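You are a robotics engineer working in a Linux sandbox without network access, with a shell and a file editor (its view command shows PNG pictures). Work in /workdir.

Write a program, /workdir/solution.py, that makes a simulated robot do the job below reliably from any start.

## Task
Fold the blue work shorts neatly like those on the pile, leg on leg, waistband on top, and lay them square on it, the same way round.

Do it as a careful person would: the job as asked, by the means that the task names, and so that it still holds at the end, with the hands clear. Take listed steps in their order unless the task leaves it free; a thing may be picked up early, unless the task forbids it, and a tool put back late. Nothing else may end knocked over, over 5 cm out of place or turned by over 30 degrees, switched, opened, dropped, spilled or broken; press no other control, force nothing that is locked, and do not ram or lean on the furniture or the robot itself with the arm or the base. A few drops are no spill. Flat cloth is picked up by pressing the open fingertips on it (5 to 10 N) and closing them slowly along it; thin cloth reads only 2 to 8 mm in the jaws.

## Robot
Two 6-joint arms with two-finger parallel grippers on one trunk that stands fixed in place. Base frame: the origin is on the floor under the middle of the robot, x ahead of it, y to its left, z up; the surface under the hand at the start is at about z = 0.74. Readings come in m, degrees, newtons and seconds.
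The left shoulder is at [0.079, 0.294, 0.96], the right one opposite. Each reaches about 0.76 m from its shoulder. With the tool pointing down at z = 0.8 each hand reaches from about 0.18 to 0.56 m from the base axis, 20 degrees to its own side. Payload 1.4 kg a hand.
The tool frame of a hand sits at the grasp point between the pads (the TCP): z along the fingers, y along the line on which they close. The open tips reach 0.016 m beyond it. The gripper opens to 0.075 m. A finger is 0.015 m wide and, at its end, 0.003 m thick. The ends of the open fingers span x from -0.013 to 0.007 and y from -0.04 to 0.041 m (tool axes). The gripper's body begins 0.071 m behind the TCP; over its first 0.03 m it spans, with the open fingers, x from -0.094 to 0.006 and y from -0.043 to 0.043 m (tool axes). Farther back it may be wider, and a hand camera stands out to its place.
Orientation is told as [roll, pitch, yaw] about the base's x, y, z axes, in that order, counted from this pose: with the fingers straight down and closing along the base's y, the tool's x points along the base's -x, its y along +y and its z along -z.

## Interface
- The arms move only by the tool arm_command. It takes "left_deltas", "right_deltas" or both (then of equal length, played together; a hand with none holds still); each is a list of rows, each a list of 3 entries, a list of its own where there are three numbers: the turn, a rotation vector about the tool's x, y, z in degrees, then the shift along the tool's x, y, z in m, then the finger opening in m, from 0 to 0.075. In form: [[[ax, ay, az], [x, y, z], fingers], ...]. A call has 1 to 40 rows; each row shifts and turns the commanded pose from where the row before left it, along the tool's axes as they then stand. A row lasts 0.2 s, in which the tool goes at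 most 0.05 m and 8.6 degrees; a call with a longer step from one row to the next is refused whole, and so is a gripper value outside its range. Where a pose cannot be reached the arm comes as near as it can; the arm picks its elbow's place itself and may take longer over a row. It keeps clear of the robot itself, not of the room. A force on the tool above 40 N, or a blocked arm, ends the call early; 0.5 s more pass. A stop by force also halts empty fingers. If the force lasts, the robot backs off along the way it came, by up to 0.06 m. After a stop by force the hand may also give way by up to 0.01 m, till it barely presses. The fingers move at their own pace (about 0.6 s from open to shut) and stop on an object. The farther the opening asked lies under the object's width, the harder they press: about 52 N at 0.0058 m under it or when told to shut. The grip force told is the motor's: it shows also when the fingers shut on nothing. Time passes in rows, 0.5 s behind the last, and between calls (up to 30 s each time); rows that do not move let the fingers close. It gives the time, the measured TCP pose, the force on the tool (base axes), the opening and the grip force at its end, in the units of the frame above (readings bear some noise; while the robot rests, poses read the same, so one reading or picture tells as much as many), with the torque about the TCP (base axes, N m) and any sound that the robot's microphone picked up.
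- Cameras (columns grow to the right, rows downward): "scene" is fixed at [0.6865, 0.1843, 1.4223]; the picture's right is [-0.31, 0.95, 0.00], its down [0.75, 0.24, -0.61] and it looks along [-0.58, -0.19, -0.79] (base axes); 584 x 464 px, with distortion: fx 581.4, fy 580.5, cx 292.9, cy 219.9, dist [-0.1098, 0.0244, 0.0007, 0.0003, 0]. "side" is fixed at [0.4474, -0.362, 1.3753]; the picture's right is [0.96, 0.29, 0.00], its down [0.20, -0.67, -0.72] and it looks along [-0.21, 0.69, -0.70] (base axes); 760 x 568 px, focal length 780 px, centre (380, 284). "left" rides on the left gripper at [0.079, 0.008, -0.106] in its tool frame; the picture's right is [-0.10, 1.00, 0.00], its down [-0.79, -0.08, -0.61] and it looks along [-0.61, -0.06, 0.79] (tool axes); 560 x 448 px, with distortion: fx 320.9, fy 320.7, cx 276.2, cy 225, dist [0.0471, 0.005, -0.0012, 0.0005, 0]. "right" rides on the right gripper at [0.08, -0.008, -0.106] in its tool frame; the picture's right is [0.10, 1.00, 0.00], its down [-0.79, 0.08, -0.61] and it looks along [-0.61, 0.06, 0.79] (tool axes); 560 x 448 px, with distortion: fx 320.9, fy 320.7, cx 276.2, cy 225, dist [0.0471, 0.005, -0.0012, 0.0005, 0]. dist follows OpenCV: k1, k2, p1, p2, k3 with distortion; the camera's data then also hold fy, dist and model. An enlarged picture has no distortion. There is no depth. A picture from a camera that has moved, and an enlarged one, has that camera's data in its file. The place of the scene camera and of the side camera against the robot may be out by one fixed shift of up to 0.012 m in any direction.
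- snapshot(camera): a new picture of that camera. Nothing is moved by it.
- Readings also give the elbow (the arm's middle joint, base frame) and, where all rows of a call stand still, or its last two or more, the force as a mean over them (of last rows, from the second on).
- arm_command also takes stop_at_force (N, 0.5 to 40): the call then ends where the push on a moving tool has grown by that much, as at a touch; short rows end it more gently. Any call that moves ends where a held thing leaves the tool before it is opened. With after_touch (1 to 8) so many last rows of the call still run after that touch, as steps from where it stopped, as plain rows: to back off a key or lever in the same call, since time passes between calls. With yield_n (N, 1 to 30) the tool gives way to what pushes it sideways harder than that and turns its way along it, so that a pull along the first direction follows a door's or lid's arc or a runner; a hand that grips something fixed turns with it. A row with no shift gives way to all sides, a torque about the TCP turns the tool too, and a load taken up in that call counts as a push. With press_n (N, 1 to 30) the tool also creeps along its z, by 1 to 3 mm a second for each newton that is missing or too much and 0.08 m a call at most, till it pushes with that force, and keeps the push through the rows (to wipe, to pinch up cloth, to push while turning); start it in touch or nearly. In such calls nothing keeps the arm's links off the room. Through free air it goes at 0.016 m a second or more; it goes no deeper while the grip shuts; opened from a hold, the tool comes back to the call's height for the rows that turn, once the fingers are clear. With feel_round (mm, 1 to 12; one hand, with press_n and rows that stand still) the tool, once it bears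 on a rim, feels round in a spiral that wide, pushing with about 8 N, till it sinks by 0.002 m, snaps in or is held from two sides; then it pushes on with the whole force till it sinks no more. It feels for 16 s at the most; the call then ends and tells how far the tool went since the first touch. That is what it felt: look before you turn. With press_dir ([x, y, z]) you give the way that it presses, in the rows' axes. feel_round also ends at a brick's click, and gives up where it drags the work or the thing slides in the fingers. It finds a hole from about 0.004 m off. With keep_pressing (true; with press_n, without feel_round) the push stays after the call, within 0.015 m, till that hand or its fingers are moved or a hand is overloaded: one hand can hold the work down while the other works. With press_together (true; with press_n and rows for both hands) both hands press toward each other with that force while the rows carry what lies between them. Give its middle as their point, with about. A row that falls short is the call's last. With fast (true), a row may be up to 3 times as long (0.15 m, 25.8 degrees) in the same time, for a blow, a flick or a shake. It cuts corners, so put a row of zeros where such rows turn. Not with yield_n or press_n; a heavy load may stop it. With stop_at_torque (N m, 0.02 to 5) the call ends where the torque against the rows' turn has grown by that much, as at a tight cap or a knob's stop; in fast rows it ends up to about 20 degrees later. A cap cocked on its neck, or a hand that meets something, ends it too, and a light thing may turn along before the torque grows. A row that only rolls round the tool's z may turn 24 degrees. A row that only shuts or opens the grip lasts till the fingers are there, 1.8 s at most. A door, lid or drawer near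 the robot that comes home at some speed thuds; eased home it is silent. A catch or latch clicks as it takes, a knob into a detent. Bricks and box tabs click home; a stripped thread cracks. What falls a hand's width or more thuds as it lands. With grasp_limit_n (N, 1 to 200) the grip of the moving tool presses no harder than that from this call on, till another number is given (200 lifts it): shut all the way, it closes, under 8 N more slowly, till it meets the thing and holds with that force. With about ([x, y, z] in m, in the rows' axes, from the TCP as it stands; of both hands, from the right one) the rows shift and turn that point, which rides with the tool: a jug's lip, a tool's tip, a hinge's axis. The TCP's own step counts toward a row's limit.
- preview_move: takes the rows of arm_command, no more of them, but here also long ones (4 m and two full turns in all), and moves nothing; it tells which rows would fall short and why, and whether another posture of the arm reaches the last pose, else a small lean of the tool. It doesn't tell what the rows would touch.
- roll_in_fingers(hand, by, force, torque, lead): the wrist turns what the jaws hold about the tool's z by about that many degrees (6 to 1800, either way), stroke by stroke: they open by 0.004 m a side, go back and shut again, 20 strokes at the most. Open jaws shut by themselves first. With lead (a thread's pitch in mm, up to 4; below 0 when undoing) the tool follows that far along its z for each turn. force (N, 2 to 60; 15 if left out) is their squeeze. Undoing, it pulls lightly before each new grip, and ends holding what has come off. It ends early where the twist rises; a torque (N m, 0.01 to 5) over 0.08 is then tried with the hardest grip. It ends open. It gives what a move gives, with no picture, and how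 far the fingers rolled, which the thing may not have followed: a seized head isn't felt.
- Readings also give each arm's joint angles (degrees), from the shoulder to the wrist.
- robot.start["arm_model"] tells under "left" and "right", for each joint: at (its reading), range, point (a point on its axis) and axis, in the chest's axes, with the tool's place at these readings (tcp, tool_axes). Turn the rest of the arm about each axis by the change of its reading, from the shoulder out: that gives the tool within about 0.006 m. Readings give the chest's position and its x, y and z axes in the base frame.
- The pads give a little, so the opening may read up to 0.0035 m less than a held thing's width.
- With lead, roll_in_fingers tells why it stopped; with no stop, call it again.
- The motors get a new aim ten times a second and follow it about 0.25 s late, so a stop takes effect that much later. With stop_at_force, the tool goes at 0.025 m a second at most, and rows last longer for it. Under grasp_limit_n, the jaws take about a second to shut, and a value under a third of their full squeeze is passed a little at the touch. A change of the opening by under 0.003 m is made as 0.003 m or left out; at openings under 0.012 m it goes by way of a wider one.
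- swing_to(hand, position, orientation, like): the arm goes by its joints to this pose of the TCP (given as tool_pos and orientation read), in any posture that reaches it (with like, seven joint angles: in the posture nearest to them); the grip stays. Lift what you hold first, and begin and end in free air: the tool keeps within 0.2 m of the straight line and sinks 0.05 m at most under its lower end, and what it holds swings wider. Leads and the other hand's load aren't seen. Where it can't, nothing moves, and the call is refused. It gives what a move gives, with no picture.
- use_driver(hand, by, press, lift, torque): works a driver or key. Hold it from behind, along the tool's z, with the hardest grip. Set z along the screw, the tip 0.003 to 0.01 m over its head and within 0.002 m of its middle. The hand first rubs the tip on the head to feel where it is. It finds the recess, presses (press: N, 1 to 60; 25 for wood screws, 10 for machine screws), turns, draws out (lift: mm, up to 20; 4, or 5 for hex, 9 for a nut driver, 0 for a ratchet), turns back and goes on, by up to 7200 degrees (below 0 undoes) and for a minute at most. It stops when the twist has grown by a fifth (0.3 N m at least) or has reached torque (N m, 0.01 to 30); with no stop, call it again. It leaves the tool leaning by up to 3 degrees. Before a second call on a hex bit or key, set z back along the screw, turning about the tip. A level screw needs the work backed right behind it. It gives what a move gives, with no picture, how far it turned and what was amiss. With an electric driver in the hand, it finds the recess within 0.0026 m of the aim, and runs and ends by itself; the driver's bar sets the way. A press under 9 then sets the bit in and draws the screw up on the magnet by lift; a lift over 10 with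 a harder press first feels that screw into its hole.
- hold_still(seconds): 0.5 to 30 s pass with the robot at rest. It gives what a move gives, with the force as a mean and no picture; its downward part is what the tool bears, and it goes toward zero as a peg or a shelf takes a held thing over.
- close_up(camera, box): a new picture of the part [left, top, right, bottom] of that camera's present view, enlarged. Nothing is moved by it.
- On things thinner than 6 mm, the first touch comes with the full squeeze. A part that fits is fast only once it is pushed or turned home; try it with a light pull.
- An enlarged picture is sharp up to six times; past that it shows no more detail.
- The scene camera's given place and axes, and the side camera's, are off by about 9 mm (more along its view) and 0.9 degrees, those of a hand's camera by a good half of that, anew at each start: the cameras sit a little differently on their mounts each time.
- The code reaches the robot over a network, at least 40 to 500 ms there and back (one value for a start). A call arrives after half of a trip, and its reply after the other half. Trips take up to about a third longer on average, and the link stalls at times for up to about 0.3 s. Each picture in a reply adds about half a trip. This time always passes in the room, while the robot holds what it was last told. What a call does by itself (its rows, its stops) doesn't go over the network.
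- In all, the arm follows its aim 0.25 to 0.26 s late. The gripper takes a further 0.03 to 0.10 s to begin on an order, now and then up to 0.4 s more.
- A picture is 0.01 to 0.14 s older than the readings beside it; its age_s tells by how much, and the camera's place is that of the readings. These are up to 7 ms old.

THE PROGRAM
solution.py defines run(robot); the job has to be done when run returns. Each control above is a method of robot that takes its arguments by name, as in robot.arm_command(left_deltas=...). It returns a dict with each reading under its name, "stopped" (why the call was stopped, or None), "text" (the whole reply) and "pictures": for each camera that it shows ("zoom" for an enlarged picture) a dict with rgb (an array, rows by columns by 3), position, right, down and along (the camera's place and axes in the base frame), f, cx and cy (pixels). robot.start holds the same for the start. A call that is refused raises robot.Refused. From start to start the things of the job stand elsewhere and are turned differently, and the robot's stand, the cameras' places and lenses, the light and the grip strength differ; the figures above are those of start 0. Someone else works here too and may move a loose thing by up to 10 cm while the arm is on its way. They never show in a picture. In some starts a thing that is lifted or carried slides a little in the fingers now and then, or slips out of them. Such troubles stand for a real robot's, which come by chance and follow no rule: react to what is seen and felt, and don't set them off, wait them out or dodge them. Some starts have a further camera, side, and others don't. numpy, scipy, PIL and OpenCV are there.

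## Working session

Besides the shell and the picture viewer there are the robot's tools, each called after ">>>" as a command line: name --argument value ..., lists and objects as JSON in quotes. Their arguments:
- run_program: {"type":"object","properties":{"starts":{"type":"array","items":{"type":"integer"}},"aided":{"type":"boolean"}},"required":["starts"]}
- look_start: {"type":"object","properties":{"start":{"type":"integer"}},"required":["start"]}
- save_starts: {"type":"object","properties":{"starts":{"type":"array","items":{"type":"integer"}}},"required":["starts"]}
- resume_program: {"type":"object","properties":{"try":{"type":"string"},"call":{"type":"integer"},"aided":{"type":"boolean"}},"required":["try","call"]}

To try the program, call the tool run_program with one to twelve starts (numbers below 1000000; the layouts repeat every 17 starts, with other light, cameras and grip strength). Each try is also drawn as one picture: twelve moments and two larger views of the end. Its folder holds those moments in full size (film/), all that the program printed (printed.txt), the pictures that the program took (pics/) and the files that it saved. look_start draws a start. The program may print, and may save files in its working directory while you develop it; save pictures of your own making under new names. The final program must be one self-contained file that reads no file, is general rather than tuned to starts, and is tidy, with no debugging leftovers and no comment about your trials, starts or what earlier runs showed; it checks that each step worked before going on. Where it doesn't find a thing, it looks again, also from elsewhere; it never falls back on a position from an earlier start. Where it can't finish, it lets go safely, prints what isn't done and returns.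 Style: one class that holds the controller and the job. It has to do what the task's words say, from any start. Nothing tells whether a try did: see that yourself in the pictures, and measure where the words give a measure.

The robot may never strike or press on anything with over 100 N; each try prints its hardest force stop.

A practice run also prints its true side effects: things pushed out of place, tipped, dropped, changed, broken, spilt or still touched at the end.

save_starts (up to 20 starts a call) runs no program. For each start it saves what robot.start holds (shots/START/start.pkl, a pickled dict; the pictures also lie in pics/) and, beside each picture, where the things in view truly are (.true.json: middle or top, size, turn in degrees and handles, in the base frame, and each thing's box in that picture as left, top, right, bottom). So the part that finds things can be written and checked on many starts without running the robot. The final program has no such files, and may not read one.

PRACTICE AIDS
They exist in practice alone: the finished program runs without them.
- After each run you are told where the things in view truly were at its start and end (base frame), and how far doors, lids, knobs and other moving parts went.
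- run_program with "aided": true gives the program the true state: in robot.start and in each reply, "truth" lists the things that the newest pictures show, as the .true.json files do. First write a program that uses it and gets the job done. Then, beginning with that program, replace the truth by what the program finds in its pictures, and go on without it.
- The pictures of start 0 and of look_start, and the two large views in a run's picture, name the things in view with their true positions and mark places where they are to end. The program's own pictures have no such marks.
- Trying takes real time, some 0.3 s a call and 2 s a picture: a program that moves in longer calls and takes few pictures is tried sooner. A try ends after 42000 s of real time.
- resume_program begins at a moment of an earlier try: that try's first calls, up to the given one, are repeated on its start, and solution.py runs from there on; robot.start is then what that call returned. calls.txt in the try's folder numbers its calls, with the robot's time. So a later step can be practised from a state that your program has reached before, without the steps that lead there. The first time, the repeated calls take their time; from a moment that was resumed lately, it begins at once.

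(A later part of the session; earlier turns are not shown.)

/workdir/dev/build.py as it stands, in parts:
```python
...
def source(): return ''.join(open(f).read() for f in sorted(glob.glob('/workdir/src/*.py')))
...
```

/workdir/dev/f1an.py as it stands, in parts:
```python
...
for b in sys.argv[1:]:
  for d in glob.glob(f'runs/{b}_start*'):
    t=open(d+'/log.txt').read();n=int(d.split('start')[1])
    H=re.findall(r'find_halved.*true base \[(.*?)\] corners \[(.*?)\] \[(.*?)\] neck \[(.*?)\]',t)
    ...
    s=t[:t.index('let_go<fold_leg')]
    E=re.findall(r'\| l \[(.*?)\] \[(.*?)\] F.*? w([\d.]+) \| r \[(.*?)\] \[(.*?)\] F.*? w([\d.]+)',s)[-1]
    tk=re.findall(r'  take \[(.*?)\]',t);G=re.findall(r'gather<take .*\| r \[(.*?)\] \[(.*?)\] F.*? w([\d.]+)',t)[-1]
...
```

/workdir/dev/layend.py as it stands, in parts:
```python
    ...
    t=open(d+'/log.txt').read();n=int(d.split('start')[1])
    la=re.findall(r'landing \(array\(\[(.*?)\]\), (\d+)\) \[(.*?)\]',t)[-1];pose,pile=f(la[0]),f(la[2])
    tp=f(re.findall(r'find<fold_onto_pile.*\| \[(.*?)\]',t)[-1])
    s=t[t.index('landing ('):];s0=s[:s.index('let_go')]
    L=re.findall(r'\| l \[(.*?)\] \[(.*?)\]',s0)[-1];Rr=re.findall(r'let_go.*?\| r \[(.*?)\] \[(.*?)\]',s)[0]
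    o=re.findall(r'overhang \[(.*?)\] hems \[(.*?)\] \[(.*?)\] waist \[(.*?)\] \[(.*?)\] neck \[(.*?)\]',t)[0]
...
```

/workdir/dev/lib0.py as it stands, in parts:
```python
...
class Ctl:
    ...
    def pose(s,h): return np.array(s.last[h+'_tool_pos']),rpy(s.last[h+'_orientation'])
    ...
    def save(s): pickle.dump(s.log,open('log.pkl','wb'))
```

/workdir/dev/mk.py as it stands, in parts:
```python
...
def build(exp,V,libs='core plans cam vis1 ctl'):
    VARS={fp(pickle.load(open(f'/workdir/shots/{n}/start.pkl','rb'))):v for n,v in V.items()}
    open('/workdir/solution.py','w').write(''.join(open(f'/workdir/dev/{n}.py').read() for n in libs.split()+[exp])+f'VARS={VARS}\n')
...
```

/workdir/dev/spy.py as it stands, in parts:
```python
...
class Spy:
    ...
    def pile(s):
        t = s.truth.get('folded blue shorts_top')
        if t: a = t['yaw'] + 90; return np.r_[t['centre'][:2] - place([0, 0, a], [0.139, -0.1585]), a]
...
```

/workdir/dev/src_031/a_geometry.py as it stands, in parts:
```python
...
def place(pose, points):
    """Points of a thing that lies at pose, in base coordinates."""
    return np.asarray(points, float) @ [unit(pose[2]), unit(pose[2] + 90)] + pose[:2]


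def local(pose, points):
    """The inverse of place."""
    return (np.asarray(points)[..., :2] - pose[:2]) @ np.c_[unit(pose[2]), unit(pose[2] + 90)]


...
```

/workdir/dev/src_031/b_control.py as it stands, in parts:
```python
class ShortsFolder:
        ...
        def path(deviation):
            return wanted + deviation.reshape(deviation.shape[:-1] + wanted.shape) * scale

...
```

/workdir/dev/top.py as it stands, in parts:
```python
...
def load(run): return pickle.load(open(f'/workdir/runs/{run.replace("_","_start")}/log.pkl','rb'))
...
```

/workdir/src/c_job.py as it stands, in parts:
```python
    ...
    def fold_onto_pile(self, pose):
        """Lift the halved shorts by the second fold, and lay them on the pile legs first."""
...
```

```bash
cd /workdir; grep -n "across - \|across + \|+= across\|trail\|minimum(0.00" -r dev/src_02[3-9] dev/src_031 | head -30
cat > tmp/lat.py <<'E'
import sys,re,glob,numpy as np
sys.path.insert(0,'dev');import build;exec(build.source())
f=lambda s:np.array(s.replace(',',' ').split(),float)
R=[]
for b in sys.argv[1:]:
  for d in glob.glob(f'runs/{b}_start*'):
    try:
        t=open(d+'/log.txt').read();n=int(d.split('start')[1])
        la=re.findall(r'landing \(array\(\[(.*?)\]\), (\d+)\) \[(.*?)\]',t)[-1];pose,pile=f(la[0]),f(la[2])
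        tp=f(re.findall(r'find<fold_onto_pile.*\| \[(.*?)\]',t)[-1])
        s=t[t.index('landing ('):];s0=s[:s.index('let_go')]
        L=re.findall(r'\| l \[(.*?)\] \[(.*?)\]',s0)[-1];Rr=re.findall(r'let_go.*?\| r \[(.*?)\] \[(.*?)\]',s)[0]
        o=re.findall(r'overhang \[(.*?)\] hems \[(.*?)\] \[(.*?)\] waist \[(.*?)\] \[(.*?)\] neck \[(.*?)\] box \[(.*?)\] \[(.*?)\] \[(.*?)\] \[(.*?)\]',t)[0]
        held=f(re.findall(r'take_across \[\[(.*?)\]\]',t)[-1].replace('] [',' ').replace('[',' ').replace(']',' '))
    except Exception as e: print(d,'skip',e);continue
    pe=1000*(local(tp,place(pile,[0.139,-0.158]))-[0.139,-0.158])
    R.append((1000*np.linalg.norm(pose[:2]-pile[:2]),b,n,n%17,int(la[1]),pe[1],1000*held[1],1000*held[3],1000*local(pose,f(L[0]))[1],1000*local(pile,f(Rr[0]))[1],f(o[1])[1],f(o[2])[1],f(o[3])[1],f(o[4])[1],f(o[5])[1],f(o[6])[1],f(o[7])[1]))
for r in sorted(R): print('tow %3.0f %s %d L%-2d sl %2d pe %2.0f held %3.0f %4.0f | L %3.0f R %4.0f | hems %4.0f %4.0f waist %4.0f %4.0f neck %3.0f box %3.0f %4.0f'%r)
E
python3 tmp/lat.py 026 028 030; python3 dev/judge.py
```

```text
dev/src_023/c_job.py:256:            hanging = (np.array([LAY[:, 0], held[LEFT, 1] - across + 0 * slant]) * unit(slant)).sum(0)
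dev/src_023/c_job.py:258:            spots[:, 1] += across + self.SHIFT
dev/src_023/c_job.py:326:        trail = min(0.012, 0.3 * offset[1])
dev/src_023/c_job.py:327:        shifts = -np.array([[0, offset[1] + trail], [offset[0] + 0.4 * trail, offset[1] + trail]])
dev/src_024/c_job.py:255:            hanging = (np.array([LAY[:, 0], held[LEFT, 1] - across + 0 * slant]) * unit(slant)).sum(0)
dev/src_024/c_job.py:257:            spots[:, 1] += across + self.SHIFT
dev/src_024/c_job.py:325:        trail = min(0.014, 0.4 * offset[1])
dev/src_024/c_job.py:326:        shifts = -np.array([[0, offset[1] + trail], [offset[0] + 0.4 * trail, offset[1] + trail]])
dev/src_025/c_job.py:258:            spots[:, 1] += across - 0.003
dev/src_025/c_job.py:326:        # The cloth trails a little behind the hand.
dev/src_026/c_job.py:258:            spots[:, 1] += across - 0.003
dev/src_026/c_job.py:326:        # The cloth trails a little behind the hand.
dev/src_027/c_job.py:258:            spots[:, 1] += across - 0.003
dev/src_027/c_job.py:327:        # The cloth trails a little behind the hand.
dev/src_027/c_job.py:328:        way = offset + np.minimum(0.007, 0.4 * offset)
dev/src_029/c_job.py:258:            spots[:, 1] += across - 0.003
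dev/src_029/c_job.py:327:        # The cloth trails a little behind the hand.
dev/src_029/c_job.py:328:        way = offset + np.minimum(0.007, 0.4 * offset)
dev/src_031/c_job.py:259:            spots += [(0.005, 0)[hand], across - 0.003]
dev/src_031/c_job.py:328:        # The cloth trails a little behind the hand.
dev/src_031/c_job.py:329:        way = offset + np.minimum(0.007, 0.4 * offset)
tow   0 026 203 L16 sl 14 pe  4 held -35 -264 | L -39 R -266 | hems -321 -312 waist -173 -208 neck -14 box  -7 -297
tow   0 026 206 L2  sl 18 pe  6 held -32 -265 | L -39 R -269 | hems -321 -329 waist -197 -183 neck  -4 box  -5 -288
tow   0 026 214 L10 sl 10 pe  6 held -32 -265 | L -39 R -270 | hems -307 -326 waist -188 -182 neck   2 box  -8 -262
tow   0 026 221 L0  sl  8 pe  5 held -31 -263 | L -36 R -265 | hems -314 -322 waist -195 -185 neck  -4 box  -5 -275
tow   0 026 238 L0  sl  8 pe  5 held -31 -266 | L -36 R -269 | hems -301 -305 waist -186 -192 neck  -5 box -10 -275
tow   0 026 244 L6  sl 12 pe  5 held -32 -265 | L -37 R -270 | hems -332 -300 waist -186 -202 neck  -9 box -18 -298
tow   0 026 253 L15 sl 18 pe  2 held -33 -264 | L -39 R -267 | hems -322 -327 waist -194 -182 neck  -1 box -296 -327
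tow   0 028 203 L16 sl 14 pe  4 held -34 -264 | L -37 R -270 | hems -299 -304 waist -204 -187 neck  -8 box -11 -283
tow   0 028 206 L2  sl 18 pe  6 held -32 -264 | L -38 R -268 | hems -323 -319 waist -199 -197 neck -11 box  -3 -270
tow   0 028 214 L10 sl  8 pe  6 held -32 -265 | L -37 R -269 | hems -318 -312 waist -206 -183 neck -10 box  -2 -274
tow   0 028 221 L0  sl  8 pe  5 held -32 -264 | L -38 R -269 | hems -313 -292 waist -178 -201 neck -11 box -11 -276
tow   0 028 238 L0  sl  8 pe  4 held -31 -265 | L -36 R -268 | hems -321 -298 waist -183 -189 neck  -1 box -10 -304
tow   0 028 244 L6  sl 12 pe  4 held -31 -264 | L -35 R -270 | hems -318 -294 waist -181 -201 neck -13 box -10 -284
tow   0 028 253 L15 sl 18 pe  2 held -34 -264 | L -39 R -268 | hems -306 -335 waist -202 -162 neck  -7 box -283 -335
tow   0 030 203 L16 sl 14 pe  4 held -35 -264 | L -43 R -265 | hems -328 -328 waist -196 -223 neck -30 box -10 -287
tow   0 030 221 L0  sl  8 pe  5 held -31 -262 | L -35 R -266 | hems -314 -308 waist -189 -184 neck  -1 box   0 -289
tow   0 030 240 L2  sl 20 pe  2 held -33 -264 | L -37 R -267 | hems -321 -322 waist -194 -188 neck  -4 box   0 -285
tow   0 030 241 L3  sl 12 pe  4 held -33 -266 | L -36 R -268 | hems -319 -330 waist -195 -193 neck  -7 box -15 -282
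tow   0 030 244 L6  sl 14 pe  4 held -32 -265 | L -39 R -278 | hems -308 -304 waist -177 -188 neck   2 box -17 -298
tow   0 030 247 L9  sl  8 pe  2 held -32 -265 | L -38 R -270 | hems -319 -312 waist -182 -201 neck  -8 box -14 -284
tow   0 030 249 L11 sl 26 pe  9 held -33 -265 | L -39 R -270 | hems -291 -320 waist -180 -182 neck   6 box -270 -320
tow   0 030 253 L15 sl 18 pe  2 held -32 -265 | L -38 R -268 | hems -293 -335 waist -205 -178 neck  -7 box -276 -335
tow  10 030 252 L14 sl 22 pe  9 held -33 -265 | L -30 R -271 | hems -301 -318 waist -194 -182 neck   2 box   1 -259
tow  10 028 252 L14 sl 22 pe 10 held -33 -265 | L -32 R -273 | hems -297 -292 waist -198 -188 neck  -4 box -13 -266
tow  11 026 252 L14 sl 22 pe  8 held -34 -265 | L -31 R -271 | hems -304 -321 waist -184 -182 neck   7 box  -5 -265
tow  29 028 250 L12 sl 20 pe -1 held -34 -265 | L -32 R -272 | hems -305 -291 waist -195 -192 neck  -5 box   0 -260
tow  30 026 250 L12 sl 20 pe -1 held -33 -265 | L -33 R -274 | hems -292 -308 waist -200 -189 neck  -8 box  -3 -259
tow  30 030 250 L12 sl 20 pe -2 held -33 -264 | L -31 R -271 | hems -299 -310 waist -171 -182 neck  10 box   3 -258
tow  80 026 222 L1  sl 26 pe -1 held -34 -263 | L -34 R -273 | hems -279 -313 waist -173 -179 neck   7 box  -4 -274
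tow  80 030 222 L1  sl 26 pe -1 held -32 -264 | L -32 R -273 | hems -264 -300 waist -193 -181 neck   0 box   1 -265
tow  90 028 222 L1  sl 24 pe -2 held -34 -263 | L -36 R -274 | hems -289 -307 waist -182 -185 neck   0 box   2 -272
tow 140 026 200 L13 sl 32 pe  2 held -34 -263 | L -35 R -274 | hems -265 -307 waist -207 -206 neck -19 box  -1 -271
tow 140 026 234 L13 sl 32 pe  3 held -35 -265 | L -36 R -272 | hems -243 -323 waist -204 -203 neck -14 box  -4 -272
tow 140 028 200 L13 sl 32 pe  1 held -35 -266 | L -37 R -276 | hems -269 -293 waist -193 -184 neck  -2 box  -1 -269
tow 140 028 234 L13 sl 32 pe  2 held -36 -266 | L -38 R -276 | hems -305 -314 waist -208 -202 neck -17 box  -4 -277
tow 140 030 234 L13 sl 32 pe  3 held -35 -266 | L -36 R -274 | hems -312 -323 waist -212 -204 neck -20 box  -1 -274
1000 L14 mid (121, -137) hems (184, -298) (200, -324) waist (277, -188) (259, -183) neck (266, 3)
1001 L15 mid (127, -135) hems (170, -311) (216, -317) waist (291, -174) (264, -183) neck (267, 7)
1002 L16 mid (120, -135) hems (173, -316) (205, -309) waist (274, -175) (262, -198) neck (266, -4)
1003 L0 mid (131, -144) hems (169, -304) (216, -312) waist (287, -200) (266, -191) neck (277, -9)
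1004 L1 mid (118, -136) hems (196, -277) (208, -309) waist (275, -199) (249, -198) neck (267, -14)
1005 L2 mid (122, -140) hems (147, -322) (190, -323) waist (293, -191) (267, -183) neck (277, -1)
1006 L3 mid (126, -136) hems (170, -303) (202, -318) waist (295, -187) (269, -180) neck (276, 3)
1007 L4 mid (124, -134) hems (204, -283) (207, -314) waist (279, -190) (259, -181) neck (260, 2)
1008 L5 mid (127, -142) hems (175, -310) (206, -328) waist (279, -209) (270, -192) neck (278, -12)
1009 L6 mid (128, -134) hems (166, -310) (224, -293) waist (287, -172) (280, -179) neck (271, 9)
1010 L7 mid (126, -142) hems (175, -314) (196, -328) waist (283, -201) (268, -187) neck (277, -6)
1011 L8 mid (131, -140) hems (178, -318) (221, -313) waist (287, -197) (269, -183) neck (271, 0)
```

```bash
cd /workdir; cat dev/f1an.py; echo; cat runs/030_start253/log.txt | cut -c1-260 | sed -n 1,200p | grep -n "fit@\|take\|release\|fold_leg\|let_go\|overhang\|joints" | head -60
```

```text
import sys,re,glob,numpy as np
sys.path.insert(0,'dev');import build;exec(build.source())
f=lambda s:np.array(s.replace(',',' ').split(),float)
R=[]
for b in sys.argv[1:]:
  for d in glob.glob(f'runs/{b}_start*'):
    t=open(d+'/log.txt').read();n=int(d.split('start')[1])
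    H=re.findall(r'find_halved.*true base \[(.*?)\] corners \[(.*?)\] \[(.*?)\] neck \[(.*?)\]',t)
    if len(H)<2: continue
    fb=re.findall(r'find_base<fold_leg_on_leg \[(.*?)\].*seen ([\d.]+).*true base \[(.*?)\]',t)[-1];est,tb=f(fb[0]),f(fb[2]);tb2=f(H[0][0])
    s=t[:t.index('let_go<fold_leg')]
    E=re.findall(r'\| l \[(.*?)\] \[(.*?)\] F.*? w([\d.]+) \| r \[(.*?)\] \[(.*?)\] F.*? w([\d.]+)',s)[-1]
    tk=re.findall(r'  take \[(.*?)\]',t);G=re.findall(r'gather<take .*\| r \[(.*?)\] \[(.*?)\] F.*? w([\d.]+)',t)[-1]
    th=re.findall(r'take<take_hem \[(.*?)\].*corners \[(.*?)\]',t)[-1];tbh=f(re.findall(r'take<take_hem .*true base \[(.*?)\]',t)[-1])
    herr=1000*local(f(th[0]),place(tbh,f(th[1])))-[0,317]
    hem=1000*f(tk[0]);end=1000*local(tb2,f(E[3]));endl=1000*local(tb2,f(E[0]))
    err=1000*(local(tb2,place(est,[0.08,-0.27]))-[0.08,-0.27])
    R.append([n%17,n,int(b),*hem,*herr,*f(G[1])[[0,2]],1000*float(G[2]),*err,*end,*endl,*1000*f(H[0][1]),*1000*f(H[1][1]),1000*f(H[0][3])[1],1000*f(H[1][3])[1]])
R=np.array(sorted(R))
np.save('tmp/f1.npy',R)
for r in R: print('L%-2d %3d %d held %3.0f %3.0f cornerr %3.0f %3.0f yaw %2.0f lean %2.0f w %.1f | berr %3.0f %3.0f R %3.0f %4.0f L %3.0f %4.0f | F1 %2.0f %4.0f sm %2.0f %4.0f nk %3.0f %3.0f'%tuple(r))

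7:    fit@25 survey<run [ 0.189 -0.009 -0.024] from [ 0.192 -0.015  0.   ] seen 1.00 bare 0.00 | true base [ 0.194 -0.01   0.113] corners [0.001 0.317] [0.48  0.194] neck [ 0.481 -0.001] top 0.758
8:    fit@25 find_pile<survey [ 0.191 -0.348 -3.661] from [  0.218  -0.313 -10.   ] seen 0.95 bare 0.01 | [ 0.199 -0.348 -3.   ]
9:    joints [[0.1, -0.1, -0.1, -0.6, -1.8, -0.2], [-0.5, -0.3, 0.0, 1.9, 0.3, -1.7]] mount [[4.3, -4.1, -3.6], [2.3, 3.9, -0.4]]
10:#26 take<take_hem t=38 w=99 | r [0.244 0.29  0.797] [80.  0. 30.] F[ -3. -11.   1.] w0.0602 
11:    fit@30 take<take_hem [ 0.188  0.    -1.097] from [ 0.189 -0.009 -0.024] seen 1.00 bare 0.00 | true base [ 0.194 -0.01   0.113] corners [0.001 0.317] [0.48  0.194] neck [ 0.481 -0.001] top 0.758
12:#31 touch<take t=41 w=127 | r [0.247 0.301 0.758] [81.  0. 32.] F[-3. -8.  8.] w0.0602 
13:#32 touch<take t=42 w=189 | r [0.247 0.301 0.757] [81.  0. 32.] F[ 1. -1.  9.] w0.0602 
14:#33 gather<take t=45 w=318 | r [0.271 0.306 0.757] [81.  1. 34.] F[-5. -7.  8.] w0.0077 
15:     take [0.083 0.297] 
16:#34 rise<take_waist t=46 w=387 | r [0.272 0.294 0.763] [81.  0. 33.] F[ 3.  8. -2.] w0.0074 
17:#35 take_waist<fold_leg_on_leg t=48 w=476 | r [0.279 0.194 0.792] [80.  0. 39.] F[ 3.  5. -2.] w0.0074 
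18:#36 take<take_waist t=52 w=658 | l [0.626 0.18  0.795] [-21.  -0.  28.] F[-7.  1.  0.] w0.0451 
19:    fit@40 take<take_waist [ 0.187 -0.006 -0.055] from [ 0.189 -0.009 -0.024] seen 0.91 bare 0.00 | true base [ 0.195 -0.01   0.367] corners [0.056 0.21 ] [0.478 0.194] neck [ 0.478 -0.001] top 0.793
20:#41 touch<take t=55 w=767 | l [0.626 0.186 0.752] [-20.   0.  28.] F[1. 0. 1.] w0.0451 
21:#42 touch<take t=57 w=830 | l [0.626 0.186 0.744] [-20.   0.  28.] F[-2.  0.  5.] w0.0451 
22:#43 touch<take t=58 w=906 | l [0.627 0.186 0.743] [-20.   0.  28.] F[-4.  1.  9.] w0.0451 
23:#44 gather<take t=60 w=1008 | l [0.626 0.169 0.743] [-20.   1.  29.] F[0. 1. 9.] w0.0051 
24:     take [0.432 0.171] 
25:#45 fold_leg_on_leg<run t=63 w=1115 | l [0.565 0.277 0.837] [-22.  -6.  36.] F[ 4.  0. -2.] w0.0042 | r [0.217 0.23  0.922] [84. -4. 50.] F[ 2.  1. -2.] w0.0074 
26:    fit@49 find_base<fold_leg_on_leg [ 0.193  0.017 15.967] from [ 0.2    0.027 15.2  ] seen 0.93 bare 0.00 | true base [ 0.199  0.016 15.919] corners [0.057 0.216] [0.462 0.152] neck [ 0.478 -0.   ] top 0.917
27:#50 fold_leg_on_leg<run t=68 w=1337 | l [0.634 0.071 0.851] [-8.  9. 43.] F[-9.  4. -1.] w0.0032 | r [ 0.294 -0.059  0.917] [44. 17. 21.] F[2. 1. 1.] w0.0026 
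28:    fit@54 find_base<fold_leg_on_leg [ 0.193  0.017 15.896] from [ 0.193  0.017 15.967] seen 0.78 bare 0.00 | true base [ 0.199  0.016 15.919] corners [ 0.054 -0.069] [ 0.464 -0.064] neck [ 0.479 -0.001] top 0.919
29:#55 fold_leg_on_leg<run t=73 w=1509 | l [ 0.662 -0.013  0.76 ] [-12.   4.  49.] F[-6.  1.  3.] w0.0032 | r [ 0.332 -0.201  0.759] [17. 30.  4.] F[-2.  1.  2.] w0.0026 
30:#56 let_go<fold_leg_on_leg t=75 w=1594 | l [ 0.663 -0.015  0.762] [-12.   4.  49.] F[-7.  4.  2.] w0.0499 | r [ 0.326 -0.201  0.759] [16. 31.  2.] F[-1.  1. -0.] w0.0496 
31:#57 rise<let_go t=76 w=1646 | l [ 0.664 -0.009  0.827] [-11.   4.  51.] F[ 1. -0. -3.] w0.0499 | r [ 0.326 -0.201  0.828] [15. 31.  1.] F[ 0. -1. -3.] w0.0496 
32:#58 find_halved<fold_leg_on_leg t=80 w=1681 | l [0.47  0.193 0.997] [-64.  12.   3.] F[ 6. -2.  2.] w0.0749 | r [ 0.307 -0.21   0.995] [16.  0. -1.] F[-3. -2. -2.] w0.0746 
33:    fit@62 find<find_halved [ 0.195  0.019 15.875] from [ 0.193  0.017 15.896] seen 0.91 bare 0.00 | true base [ 0.199  0.016 15.919] corners [ 0.034 -0.234] [ 0.474 -0.178] neck [ 0.479 -0.001] top 0.791
59:    fit@91 find<find_halved [ 0.196  0.02  15.606] from [ 0.195  0.019 15.875] seen 0.94 bare 0.00 | true base [ 0.199  0.016 15.919] corners [ 0.019 -0.273] [ 0.474 -0.181] neck [ 0.479 -0.001] top 0.769
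61:    fit@96 find<fold_onto_pile [ 0.198 -0.341 -4.889] from [ 0.191 -0.348 -3.661] seen 0.80 bare 0.00 | [ 0.199 -0.348 -3.   ]
62:#97 take_across<fold_onto_pile t=142 w=2861 | l [0.407 0.054 0.785] [-75.   0.  34.] F[0. 0. 2.] w0.0749 | r [ 0.474 -0.176  0.79 ] [-75.   1.  -1.] F[-0. -1.  1.] w0.0746 
63:    fit@101 take_across<fold_onto_pile [ 0.196  0.019 16.179] from [ 0.196  0.02  15.606] seen 0.72 bare 0.00 | true base [ 0.199  0.016 15.919] corners [ 0.019 -0.273] [ 0.474 -0.181] neck [ 0.479 -0.001] top 0.769
64:#102 touch<take_across t=145 w=2884 | l [0.406 0.049 0.753] [-74.  -0.  35.] F[-1.  0.  2.] w0.0749 
65:#103 touch<take_across t=146 w=2922 | l [0.408 0.047 0.747] [-75.   0.  35.] F[-5.  2.  8.] w0.0749 
66:#104 touch<take_across t=148 w=2961 | l [0.409 0.046 0.747] [-75.   0.  36.] F[-3.  2.  9.] w0.0749 
67:#105 touch<take_across t=149 w=3001 | r [ 0.47  -0.178  0.752] [-74.  -0.   0.] F[1. 0. 0.] w0.0746 
68:#106 touch<take_across t=150 w=3040 | r [ 0.471 -0.178  0.744] [-74.  -0.   0.] F[ 1. -1.  4.] w0.0746 
69:#107 touch<take_across t=152 w=3089 | r [ 0.471 -0.178  0.742] [-74.  -0.   0.] F[-4. -2. 10.] w0.0746 
70:#108 gather<take_across t=156 w=3219 | r [ 0.467 -0.175  0.743] [-74.  -1.  -1.] F[ 2. -0. 10.] w0.0077 
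71:#109 gather<take_across t=175 w=4296 | l [0.422 0.039 0.746] [-74.   3.  39.] F[-1.  1.  9.] w0.0086 
72:     take_across [[ 0.212 -0.032] [ 0.212 -0.265]] 
73:    fit@113 fold_onto_pile<run [ 0.198 -0.342 -4.967] from [ 0.198 -0.341 -4.889] seen 0.09 bare 0.00 | [ 0.199 -0.348 -3.   ]
81:#120 let_go<fold_onto_pile t=196 w=5618 | l [ 0.226 -0.378  0.789] [-96.   4.  53.] F[ 2. -7. -0.] w0.0598 
82:#121 rise<let_go t=198 w=5732 | l [ 0.225 -0.37   0.851] [-96.   3.  52.] F[ 0. -1. -2.] w0.0598 
83:#122 let_go<fold_onto_pile t=200 w=5862 | r [ 0.207 -0.611  0.794] [-96.  49.   5.] F[-2. -2.  2.] w0.0598 
84:#123 rise<let_go t=201 w=5957 | r [ 0.205 -0.612  0.86 ] [-96.  48.   5.] F[ 1. -0. -2.] w0.0602 
97:    overhang [ 4.  2.  4. -2.] hems [ 160 -293] [ 179 -335] waist [ 286 -205] [ 274 -178] neck [279  -7] box [   5 -276] [ 179 -335] [279  -7] [ 20 -11] top 0.805
108:    overhang [10.  2.  2. -1.] hems [ 159 -293] [ 178 -335] waist [ 285 -205] [ 279 -179] neck [278  -6] box [  20 -291] [ 178 -335] [277  -2] [ 21 -10] top 0.806
```

```bash
cd /workdir; cat > tmp/f1b.py <<'E'
import sys,re,glob,numpy as np
sys.path.insert(0,'dev');import build;exec(build.source())
f=lambda s:np.array(s.replace(',',' ').split(),float)
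R=[]
for b in sys.argv[1:]:
  for d in glob.glob(f'runs/{b}_start*'):
    t=open(d+'/log.txt').read();n=int(d.split('start')[1])
    H=re.findall(r'find_halved \[(.*?)\].*true base \[(.*?)\] corners \[(.*?)\] \[(.*?)\] neck \[(.*?)\]',t)
    if len(H)<2: continue
    fb=re.findall(r'find_base<fold_leg_on_leg \[(.*?)\].*seen ([\d.]+).*true base \[(.*?)\]',t)[-1];est,tb=f(fb[0]),f(fb[2]);tb2=f(H[0][1])
    s=t[:t.index('let_go<fold_leg')]
    E=re.findall(r'\| l \[(.*?)\] \[(.*?)\] F.*? w([\d.]+) \| r \[(.*?)\] \[(.*?)\] F.*? w([\d.]+)',s)[-1]
    tk=re.findall(r'  take \[(.*?)\]',t)
    hem,wa=1000*f(tk[0]),1000*f(tk[-1]);end=1000*local(tb2,f(E[3]));endl=1000*local(tb2,f(E[0]))
    errh=1000*(local(tb2,place(est,[0.08,-0.27]))-[0.08,-0.27]);errw=1000*(local(tb2,place(est,[0.43,-0.17]))-[0.43,-0.17])
    mv=1000*(local(tb2,place(tb,[0.2,-0.2]))-[0.2,-0.2])
    o=re.findall(r'overhang \[(.*?)\] hems \[(.*?)\] \[(.*?)\] waist \[(.*?)\] \[(.*?)\] neck \[(.*?)\]',t)
    if not o: continue
    o=o[0]
    R.append([n%17,n,int(b),hem[1],wa[1],errh[1],errw[1],mv[1],end[1]+hem[1],endl[1]+wa[1],1000*f(E[3])[2],1000*f(E[0])[2],1000*f(H[0][2])[1]+317,1000*f(H[1][2])[1]+317,1000*f(H[0][3])[1]+198,1000*f(H[1][3])[1]+198,f(o[1])[1]-f(o[2])[1],f(o[4])[1]-f(o[3])[1]])
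R=np.array(sorted(R))
np.save('tmp/f1b.npy',R)
for r in R: print('L%-2d %3d %d held %3.0f %3.0f berr %3.0f %3.0f mv %2.0f | short R %3.0f L %3.0f z %3.0f %3.0f | hem F1 %3.0f sm %3.0f | waist F1 %3.0f sm %3.0f | end hem %3.0f waist %3.0f'%tuple(r))
print(R.mean(0).round(1));print(R.std(0).round(1));np.set_printoptions(linewidth=200,suppress=True);print(np.corrcoef(R[:,3:].T).round(2))
E
python3 tmp/f1b.py 025 026 028 030
```

```text
L0  221 26 held 284 170 berr   4   9 mv  2 | short R  46 L  22 z 761 758 | hem F1 119 sm  -2 | waist F1  18 sm   2 | end hem   8 waist  10
L0  221 28 held 283 172 berr   4   8 mv  1 | short R  46 L  23 z 758 756 | hem F1 105 sm -13 | waist F1  13 sm  -3 | end hem -21 waist -23
L0  221 30 held 285 171 berr   4   7 mv  1 | short R  51 L  21 z 761 758 | hem F1 106 sm  -5 | waist F1  16 sm   0 | end hem  -6 waist   5
L0  238 26 held 286 172 berr   4   2 mv  0 | short R  47 L  16 z 760 759 | hem F1 113 sm  -7 | waist F1  10 sm  -5 | end hem   4 waist  -6
L0  238 28 held 282 170 berr   4   1 mv  0 | short R  45 L  13 z 758 756 | hem F1  96 sm -11 | waist F1  18 sm  -6 | end hem -23 waist  -6
L1  222 26 held 292 171 berr  -2  -1 mv  0 | short R  26 L  11 z 759 757 | hem F1  44 sm  12 | waist F1   5 sm   4 | end hem  34 waist  -6
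L1  222 28 held 292 170 berr  -3  -1 mv -0 | short R  25 L   9 z 758 757 | hem F1  84 sm   0 | waist F1   9 sm   3 | end hem  18 waist  -3
L1  222 30 held 292 171 berr  -3  -1 mv  1 | short R  33 L  11 z 758 758 | hem F1  52 sm  12 | waist F1  14 sm  12 | end hem  36 waist  12
L2  206 26 held 300 170 berr   4   6 mv -0 | short R  52 L  20 z 761 761 | hem F1  85 sm  -4 | waist F1  12 sm   7 | end hem   8 waist  14
L2  206 28 held 301 171 berr   5   6 mv -0 | short R  51 L  21 z 760 762 | hem F1  50 sm -15 | waist F1  10 sm  -2 | end hem  -4 waist   2
L2  240 25 held 301 170 berr   1   0 mv  1 | short R  45 L  11 z 760 759 | hem F1  83 sm  -5 | waist F1  10 sm   2 | end hem   5 waist  11
L2  240 30 held 299 171 berr  -1   1 mv -0 | short R  49 L  12 z 759 758 | hem F1  79 sm  -3 | waist F1  11 sm   0 | end hem   1 waist   6
L3  241 25 held 299 170 berr  -1  -1 mv  1 | short R  41 L   9 z 759 756 | hem F1  97 sm  10 | waist F1  20 sm  11 | end hem  17 waist  13
L3  241 30 held 299 171 berr  -1  -1 mv  1 | short R  51 L   8 z 759 756 | hem F1  78 sm   0 | waist F1  10 sm   2 | end hem  11 waist   2
L4  259 25 held 295 171 berr   7   6 mv  0 | short R  33 L  17 z 760 761 | hem F1  76 sm  -5 | waist F1   4 sm  -1 | end hem  48 waist  -1
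L6  244 26 held 302 173 berr   0   3 mv -0 | short R  48 L  18 z 760 763 | hem F1  63 sm -23 | waist F1  -3 sm -12 | end hem -32 waist -16
L6  244 28 held 302 173 berr   1   5 mv  1 | short R  51 L  21 z 761 758 | hem F1  64 sm -14 | waist F1   2 sm  -9 | end hem -24 waist -20
L6  244 30 held 299 173 berr  -0   5 mv -1 | short R  54 L  16 z 761 758 | hem F1  85 sm -28 | waist F1   0 sm -11 | end hem  -4 waist -11
L8  212 25 held 301 171 berr  -1   5 mv  2 | short R  41 L  15 z 760 758 | hem F1  73 sm  -6 | waist F1   9 sm   1 | end hem   3 waist   7
L9  247 25 held 301 170 berr   9  21 mv  0 | short R  51 L  31 z 762 757 | hem F1  74 sm -10 | waist F1  24 sm  13 | end hem  -2 waist   2
L9  247 30 held 300 170 berr  -6 -12 mv  1 | short R  46 L  -2 z 760 758 | hem F1  73 sm  -9 | waist F1   3 sm -18 | end hem  -7 waist -19
L10 214 26 held 295 170 berr   3   3 mv  0 | short R  48 L  21 z 760 760 | hem F1  88 sm  10 | waist F1  25 sm  12 | end hem  19 waist   6
L10 214 28 held 297 170 berr   3   5 mv  2 | short R  48 L  19 z 761 762 | hem F1  78 sm  -9 | waist F1  26 sm  12 | end hem  -6 waist  23
L11 249 25 held 297 171 berr   3   4 mv  0 | short R  48 L  17 z 759 755 | hem F1 106 sm   9 | waist F1  23 sm  12 | end hem  25 waist  -1
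L11 249 30 held 298 171 berr   3   4 mv -0 | short R  57 L  14 z 759 757 | hem F1 106 sm   3 | waist F1  14 sm   4 | end hem  29 waist  -2
L12 233 25 held 299 173 berr  -2  -4 mv  1 | short R  35 L   6 z 759 756 | hem F1  11 sm   1 | waist F1   5 sm   4 | end hem  26 waist  12
L12 250 26 held 297 169 berr  -5  -5 mv -0 | short R  35 L   8 z 758 756 | hem F1  74 sm  -2 | waist F1  17 sm  10 | end hem  16 waist  11
L12 250 28 held 299 169 berr  -5  -4 mv -0 | short R  36 L   6 z 759 756 | hem F1  56 sm -13 | waist F1  18 sm   9 | end hem -14 waist   3
L12 250 30 held 297 169 berr  -5  -4 mv  0 | short R  43 L   7 z 759 758 | hem F1  64 sm  -4 | waist F1  13 sm  10 | end hem  11 waist -11
L13 200 25 held 294 172 berr   2   4 mv  1 | short R  29 L  13 z 759 759 | hem F1  77 sm  -9 | waist F1  -1 sm  -9 | end hem  22 waist  -7
L13 200 26 held 294 171 berr   1   4 mv  1 | short R  33 L  15 z 758 759 | hem F1  50 sm  -5 | waist F1  -2 sm  -5 | end hem  42 waist   1
L13 200 28 held 293 170 berr   1   3 mv  1 | short R  32 L  14 z 756 758 | hem F1  47 sm   7 | waist F1  12 sm  10 | end hem  24 waist   9
L13 234 26 held 293 173 berr   2   3 mv  0 | short R  33 L  19 z 759 758 | hem F1  69 sm  29 | waist F1  10 sm   7 | end hem  80 waist   1
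L13 234 28 held 293 173 berr   0   2 mv -1 | short R  29 L  16 z 760 758 | hem F1  89 sm -10 | waist F1  18 sm   8 | end hem   9 waist   6
L13 234 30 held 294 174 berr   2   5 mv  1 | short R  37 L  18 z 760 759 | hem F1  94 sm  -5 | waist F1  15 sm   3 | end hem  11 waist   8
L14 252 26 held 293 172 berr   7   9 mv -1 | short R  42 L  21 z 758 758 | hem F1  98 sm  -1 | waist F1   7 sm   1 | end hem  17 waist   2
L14 252 28 held 290 172 berr   7   9 mv  0 | short R  45 L  22 z 761 758 | hem F1  95 sm  -5 | waist F1  16 sm   4 | end hem  -5 waist  10
L14 252 30 held 292 171 berr   8   9 mv -0 | short R  49 L  20 z 760 757 | hem F1 104 sm   2 | waist F1  10 sm   6 | end hem  17 waist  12
L15 253 26 held 297 171 berr   3   4 mv  0 | short R  50 L  16 z 760 759 | hem F1  96 sm  -2 | waist F1   7 sm   3 | end hem   5 waist  12
L15 253 28 held 297 170 berr   3   4 mv -0 | short R  46 L  21 z 759 761 | hem F1  88 sm  46 | waist F1  27 sm  28 | end hem  29 waist  40
L15 253 30 held 297 171 berr   3   2 mv  0 | short R  52 L  16 z 759 760 | hem F1  83 sm  44 | waist F1  20 sm  17 | end hem  42 waist  27
L16 203 25 held 295 171 berr   1   2 mv  1 | short R  44 L  14 z 760 758 | hem F1  65 sm -18 | waist F1   1 sm -10 | end hem -12 waist  -6
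L16 203 26 held 295 171 berr   1   2 mv  0 | short R  47 L  17 z 760 760 | hem F1  79 sm -14 | waist F1  -5 sm -22 | end hem  -9 waist -35
L16 203 28 held 294 172 berr   2   5 mv  2 | short R  46 L  21 z 760 758 | hem F1 102 sm   8 | waist F1  19 sm   9 | end hem   5 waist  17
L16 203 30 held 294 171 berr   2   4 mv -0 | short R  50 L  14 z 761 758 | hem F1  91 sm -11 | waist F1   7 sm  -9 | end hem   0 waist -27
[ 8.500e+00  2.314e+02  2.740e+01  2.951e+02  1.711e+02  1.500e+00
  3.000e+00  4.000e-01  4.320e+01  1.550e+01  7.595e+02  7.583e+02
  8.020e+01 -1.700e+00  1.150e+01  2.300e+00  1.010e+01  1.900e+00]
[ 5.6 18.6  1.9  5.   1.2  3.4  5.   0.8  8.   5.8  1.1  1.8 21.  14.2
  8.   9.4 21.  13.9]
[[ 1.   -0.05 -0.32 -0.17 -0.25  0.2  -0.21  0.2   0.24 -0.44 -0.04 -0.15  0.06 -0.02  0.09]
 [-0.05  1.    0.21  0.23 -0.03 -0.05  0.26  0.17  0.1  -0.01 -0.15 -0.38 -0.32  0.02 -0.2 ]
 [-0.32  0.21  1.    0.86 -0.01  0.36  0.85  0.35  0.27  0.47  0.03  0.18  0.07  0.01  0.14]
 [-0.17  0.23  0.86  1.    0.02  0.32  0.93  0.42  0.18  0.37 -0.09  0.19  0.12 -0.07  0.1 ]
 [-0.25 -0.03 -0.01  0.02  1.   -0.12  0.02 -0.05  0.    0.01  0.04  0.06 -0.05 -0.02  0.11]
 [ 0.2  -0.05  0.36  0.32 -0.12  1.    0.37  0.51  0.18  0.43 -0.12  0.16 -0.1  -0.44 -0.05]
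 [-0.21  0.26  0.85  0.93  0.02  0.37  1.    0.42  0.34  0.4   0.03  0.26  0.17 -0.09  0.14]
 [ 0.2   0.17  0.35  0.42 -0.05  0.51  0.42  1.    0.32  0.27 -0.34  0.03 -0.19 -0.37 -0.08]
 [ 0.24  0.1   0.27  0.18  0.    0.18  0.34  0.32  1.   -0.08 -0.01 -0.15 -0.08 -0.04  0.13]
 [-0.44 -0.01  0.47  0.37  0.01  0.43  0.4   0.27 -0.08  1.    0.04  0.36  0.04 -0.16  0.05]
 [-0.04 -0.15  0.03 -0.09  0.04 -0.12  0.03 -0.34 -0.01  0.04  1.    0.48  0.71  0.71  0.62]
 [-0.15 -0.38  0.18  0.19  0.06  0.16  0.26  0.03 -0.15  0.36  0.48  1.    0.82  0.09  0.63]
 [ 0.06 -0.32  0.07  0.12 -0.05 -0.1   0.17 -0.19 -0.08  0.04  0.71  0.82  1.    0.46  0.81]
 [-0.02  0.02  0.01 -0.07 -0.02 -0.44 -0.09 -0.37 -0.04 -0.16  0.71  0.09  0.46  1.    0.39]
 [ 0.09 -0.2   0.14  0.1   0.11 -0.05  0.14 -0.08  0.13  0.05  0.62  0.63  0.81  0.39  1.  ]]
```

```bash
cd /workdir; OMP_NUM_THREADS=1 python3 dev/top.py h 0.0013 4 030 253,244,203,222 find_halved:right:0 find_halved:right:1 && python3 -c "
from PIL import Image;print(Image.open('tmp/a.png').size)"
```

```text
(1324, 894)
```

View /workdir/tmp/a.png

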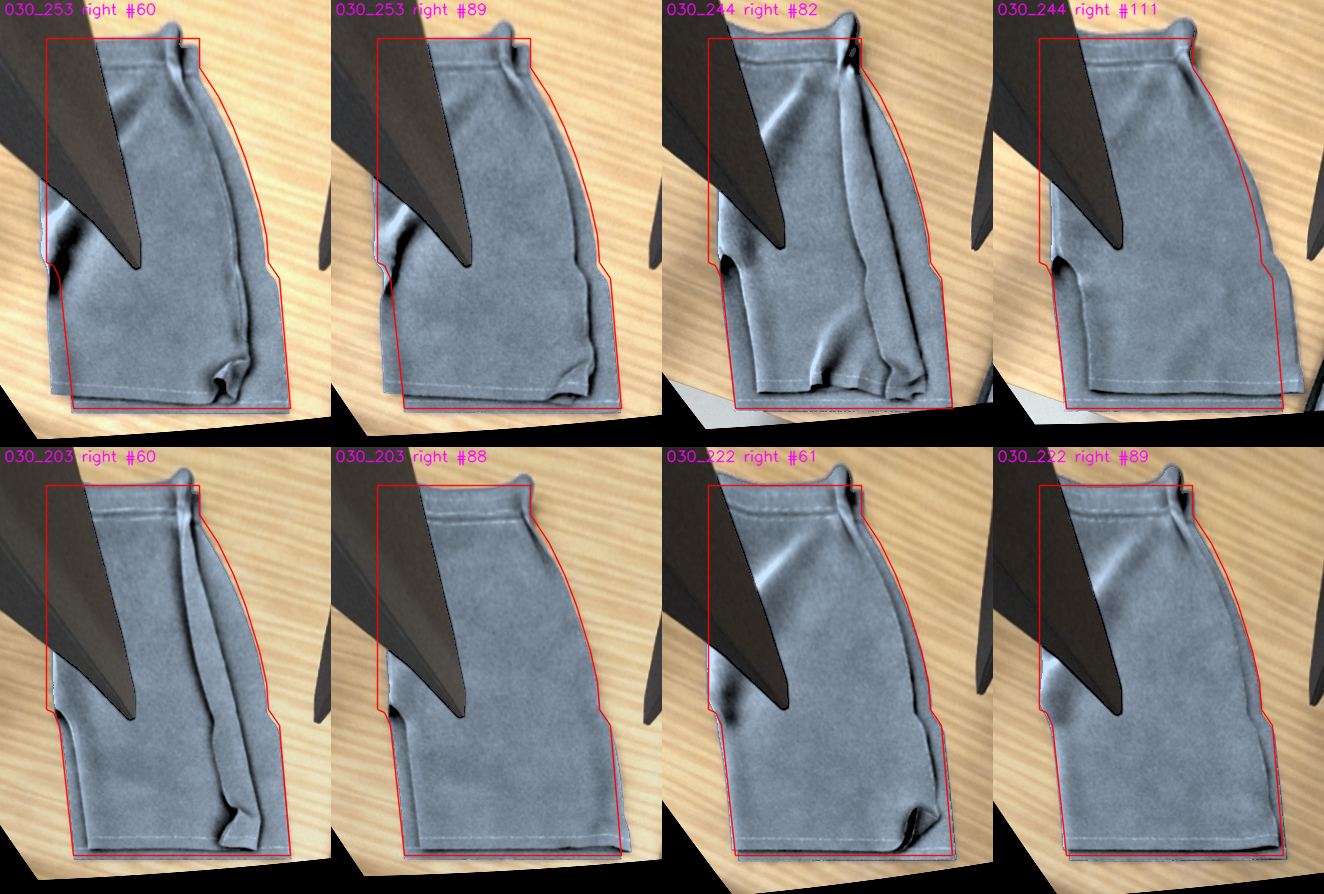

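```bash
cd /workdir; ls runs/032_start1040/film runs/032_start1040/pics | tr '\n' ' '; cat dev/obl.py | head -30; python3 -c "
from PIL import Image
print(Image.open('runs/032_start1040/film.png').size)"
```

```text
runs/032_start1040/film: 00_0s.png 01_18s.png 02_30s.png 03_47s.png 04_62s.png 05_76s.png 06_89s.png 07_115s.png 08_132s.png 09_168s.png 10_189s.png 11_223s.png  runs/032_start1040/pics: 000_left.json 000_left.png 000_right.json 000_right.png 000_scene.json 000_scene.png 000_side.json 000_side.png 003_left.json 003_left.png 004_right.json 004_right.png 005_scene.json 005_scene.png 006_side.json 006_side.png 008_left.json 008_left.png 009_right.json 009_right.png 010_scene.json 010_scene.png 011_side.json 011_side.png 014_left.json 014_left.png 015_right.json 015_right.png 016_scene.json 016_scene.png 017_side.json 017_side.png 019_left.json 019_left.png 020_right.json 020_right.png 021_scene.json 021_scene.png 022_side.json 022_side.png 025_left.json 025_left.png 026_right.json 026_right.png 027_scene.json 027_scene.png 028_side.json 028_side.png 032_left.json 032_left.png 033_right.json 033_right.png 034_scene.json 034_scene.png 035_side.json 035_side.png 044_left.json 044_left.png 045_right.json 045_right.png 046_scene.json 046_scene.png 047_side.json 047_side.png 054_left.json 054_left.png 055_right.json 055_right.png 056_scene.json 056_scene.png 057_side.json 057_side.png 059_left.json 059_left.png 061_right.json 061_right.png 062_scene.json 062_scene.png 063_side.json 063_side.png 070_left.json 070_left.png 071_right.json 071_right.png 072_scene.json 072_scene.png 073_side.json 073_side.png 104_left.json 104_left.png 105_right.json 105_right.png 106_scene.json 106_scene.png 107_side.json 107_side.png 109_left.json 109_left.png 110_right.json 110_right.png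 111_scene.json 111_scene.png 112_side.json 112_side.png 114_left.json 114_left.png 115_right.json 115_right.png 116_scene.json 116_scene.png 117_side.json 117_side.png 129_left.json 129_left.png 130_right.json 130_right.png 131_scene.json 131_scene.png 132_side.json 132_side.png 162_right.json 162_right.png """enlarged oblique crops around a true corner"""
import sys
sys.path.insert(0,'/workdir/dev')
from top import *
batch,starts,tag,cam,k,which,half=sys.argv[1:8];ims=[]
for s in starts.split(','):
    run=batch+'_'+s;E=[e for e in load(run) if tag in e['tag'] and e['cam']==cam]
    if not E: continue
    e=E[int(k)];v=vw(run,e);t=truth(e,'blue work shorts')[0];K=np.array(t['own_corners']+[t['neck'],t['centre']])
    P=project(v,K);c=P[int(which)];h=int(half);z=390/(2*h)
    M=np.array([[z,0,195-z*c[0]],[0,z,195-z*c[1]]]);im=np.ascontiguousarray(boost(cv2.warpAffine(v.rgb,M,(390,390),flags=cv2.INTER_CUBIC)))
    for i,p in enumerate(P[:5]): cv2.circle(im,tuple(np.round(M@np.r_[p,1]).astype(int).tolist()),2,[(255,0,0),(0,255,0),(0,255,0),(255,0,0),(255,255,0)][i],-1)
    cv2.putText(im,f"{run} z{K[:4,2]} {t['top_z']}",(4,14),0,0.42,(255,0,255),1,cv2.LINE_AA);ims.append(im)
sheet(ims,4)
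(1280, 1000)
```

View /workdir/runs/032_start1040/film.png

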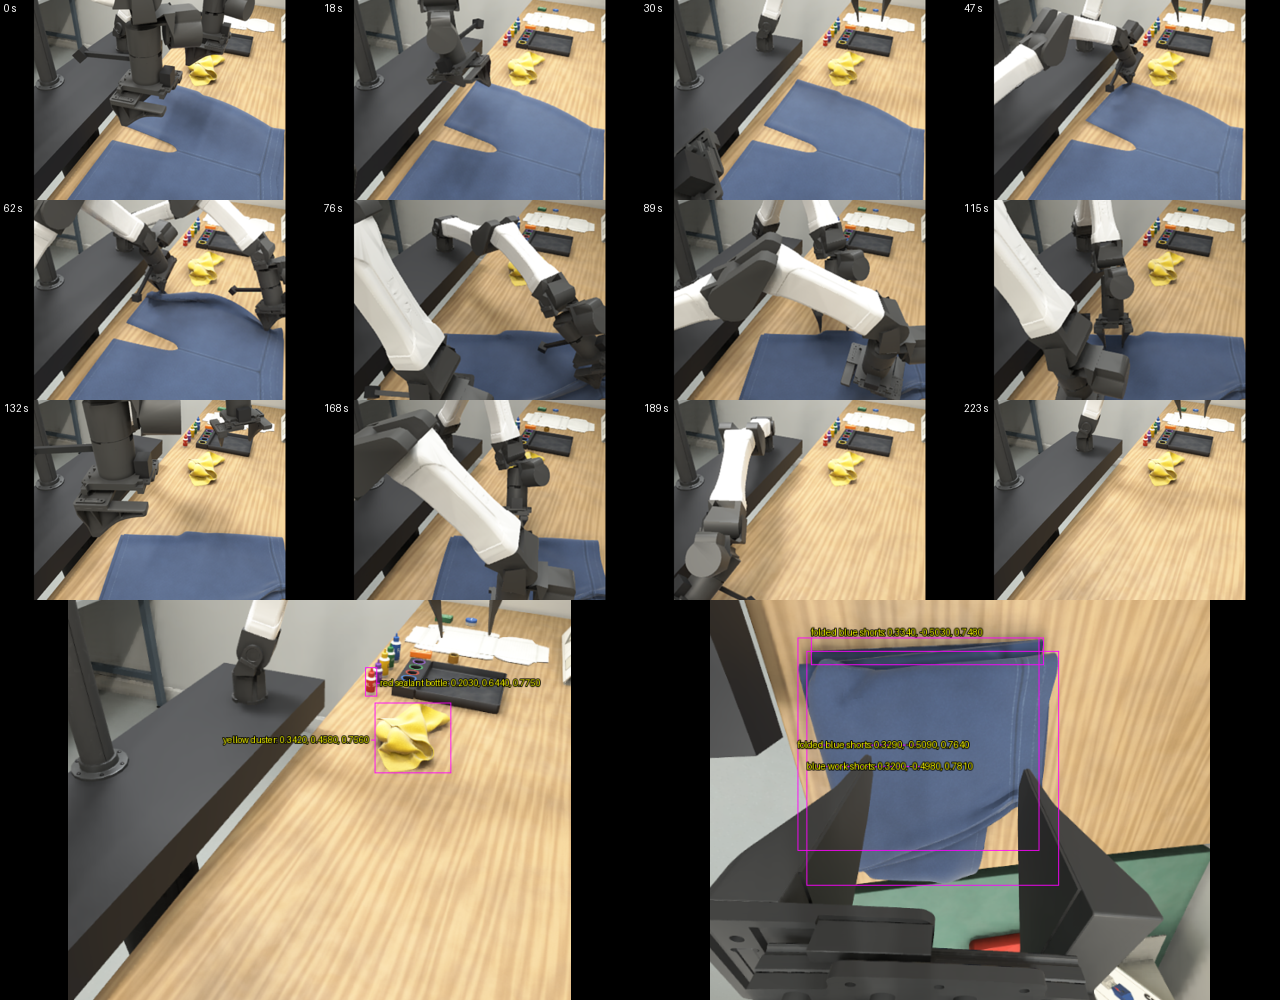

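```bash
cd /workdir; grep -l "release true" runs/*/log.txt | sed 's/runs.//;s/.log.txt//' | tr '\n' ' '; echo; python3 - <<'E'
import pickle,glob,collections
c=collections.Counter()
for f in glob.glob('/workdir/shots/*/start.pkl'):
    s=pickle.load(open(f,'rb'));c[tuple(sorted(s['pictures']))]+=1
print(c)
import json,numpy as np
for n in range(1036,1048):
    o=[]
    for cam in('scene','side'):
        try: p=json.load(open(f'/workdir/runs/032_start{n}/pics/000_{cam}.json'));o.append((cam,np.round(p['position'],2).tolist(),np.round(p['along'],2).tolist(),round(p['f'])))
        except Exception: pass
    print(n,n%17,o)
E
```

```text
024_start206 024_start207 024_start208 024_start217 024_start219 024_start220 024_start225 024_start230 024_start232 024_start234 024_start242 024_start251 
Counter({('left', 'right', 'scene', 'side'): 98})
1036 16 [('scene', [0.12, -0.53, 1.3], [0.47, 0.72, -0.51], 581), ('side', [0.67, 0.33, 1.3], [-0.44, -0.63, -0.64], 780)]
1037 0 [('scene', [0.35, -0.44, 1.27], [-0.06, 0.85, -0.53], 581), ('side', [0.68, 0.28, 1.41], [-0.56, -0.34, -0.76], 780)]
1038 1 [('scene', [0.63, -0.36, 1.4], [-0.47, 0.45, -0.76], 581), ('side', [0.57, 0.71, 1.42], [-0.27, -0.82, -0.5], 780)]
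1039 2 [('scene', [0.18, 0.47, 1.29], [0.21, -0.81, -0.55], 581), ('side', [0.72, 0.07, 1.4], [-0.63, -0.07, -0.77], 780)]
1040 3 [('scene', [0.51, -0.47, 1.28], [-0.3, 0.75, -0.59], 581), ('side', [0.69, 0.18, 1.42], [-0.57, -0.3, -0.77], 780)]
1041 4 [('scene', [0.7, -0.31, 1.38], [-0.58, 0.35, -0.73], 581), ('side', [0.52, 0.28, 1.38], [-0.15, -0.66, -0.73], 780)]
1042 5 [('scene', [0.71, 0.23, 1.4], [-0.6, -0.26, -0.75], 581), ('side', [0.28, -0.36, 1.36], [0.04, 0.74, -0.67], 780)]
1043 6 [('scene', [0.86, 0.34, 1.27], [-0.71, -0.39, -0.59], 581), ('side', [0.3, -0.49, 1.27], [0.16, 0.86, -0.48], 780)]
1044 7 [('scene', [-0.06, 0.5, 1.24], [0.58, -0.69, -0.43], 581), ('side', [0.54, 0.58, 1.26], [-0.33, -0.77, -0.54], 780)]
1045 8 [('scene', [0.23, -0.43, 1.33], [0.14, 0.78, -0.61], 581), ('side', [0.71, 0.35, 1.33], [-0.58, -0.46, -0.67], 780)]
1046 9 [('scene', [0.76, 0.06, 1.42], [-0.62, 0.02, -0.78], 581), ('side', [0.36, -0.39, 1.38], [0.0, 0.74, -0.67], 780)]
1047 10 [('scene', [0.73, 0.13, 1.44], [-0.57, -0.1, -0.81], 581), ('side', [0.41, -0.39, 1.33], [-0.08, 0.77, -0.63], 780)]
```

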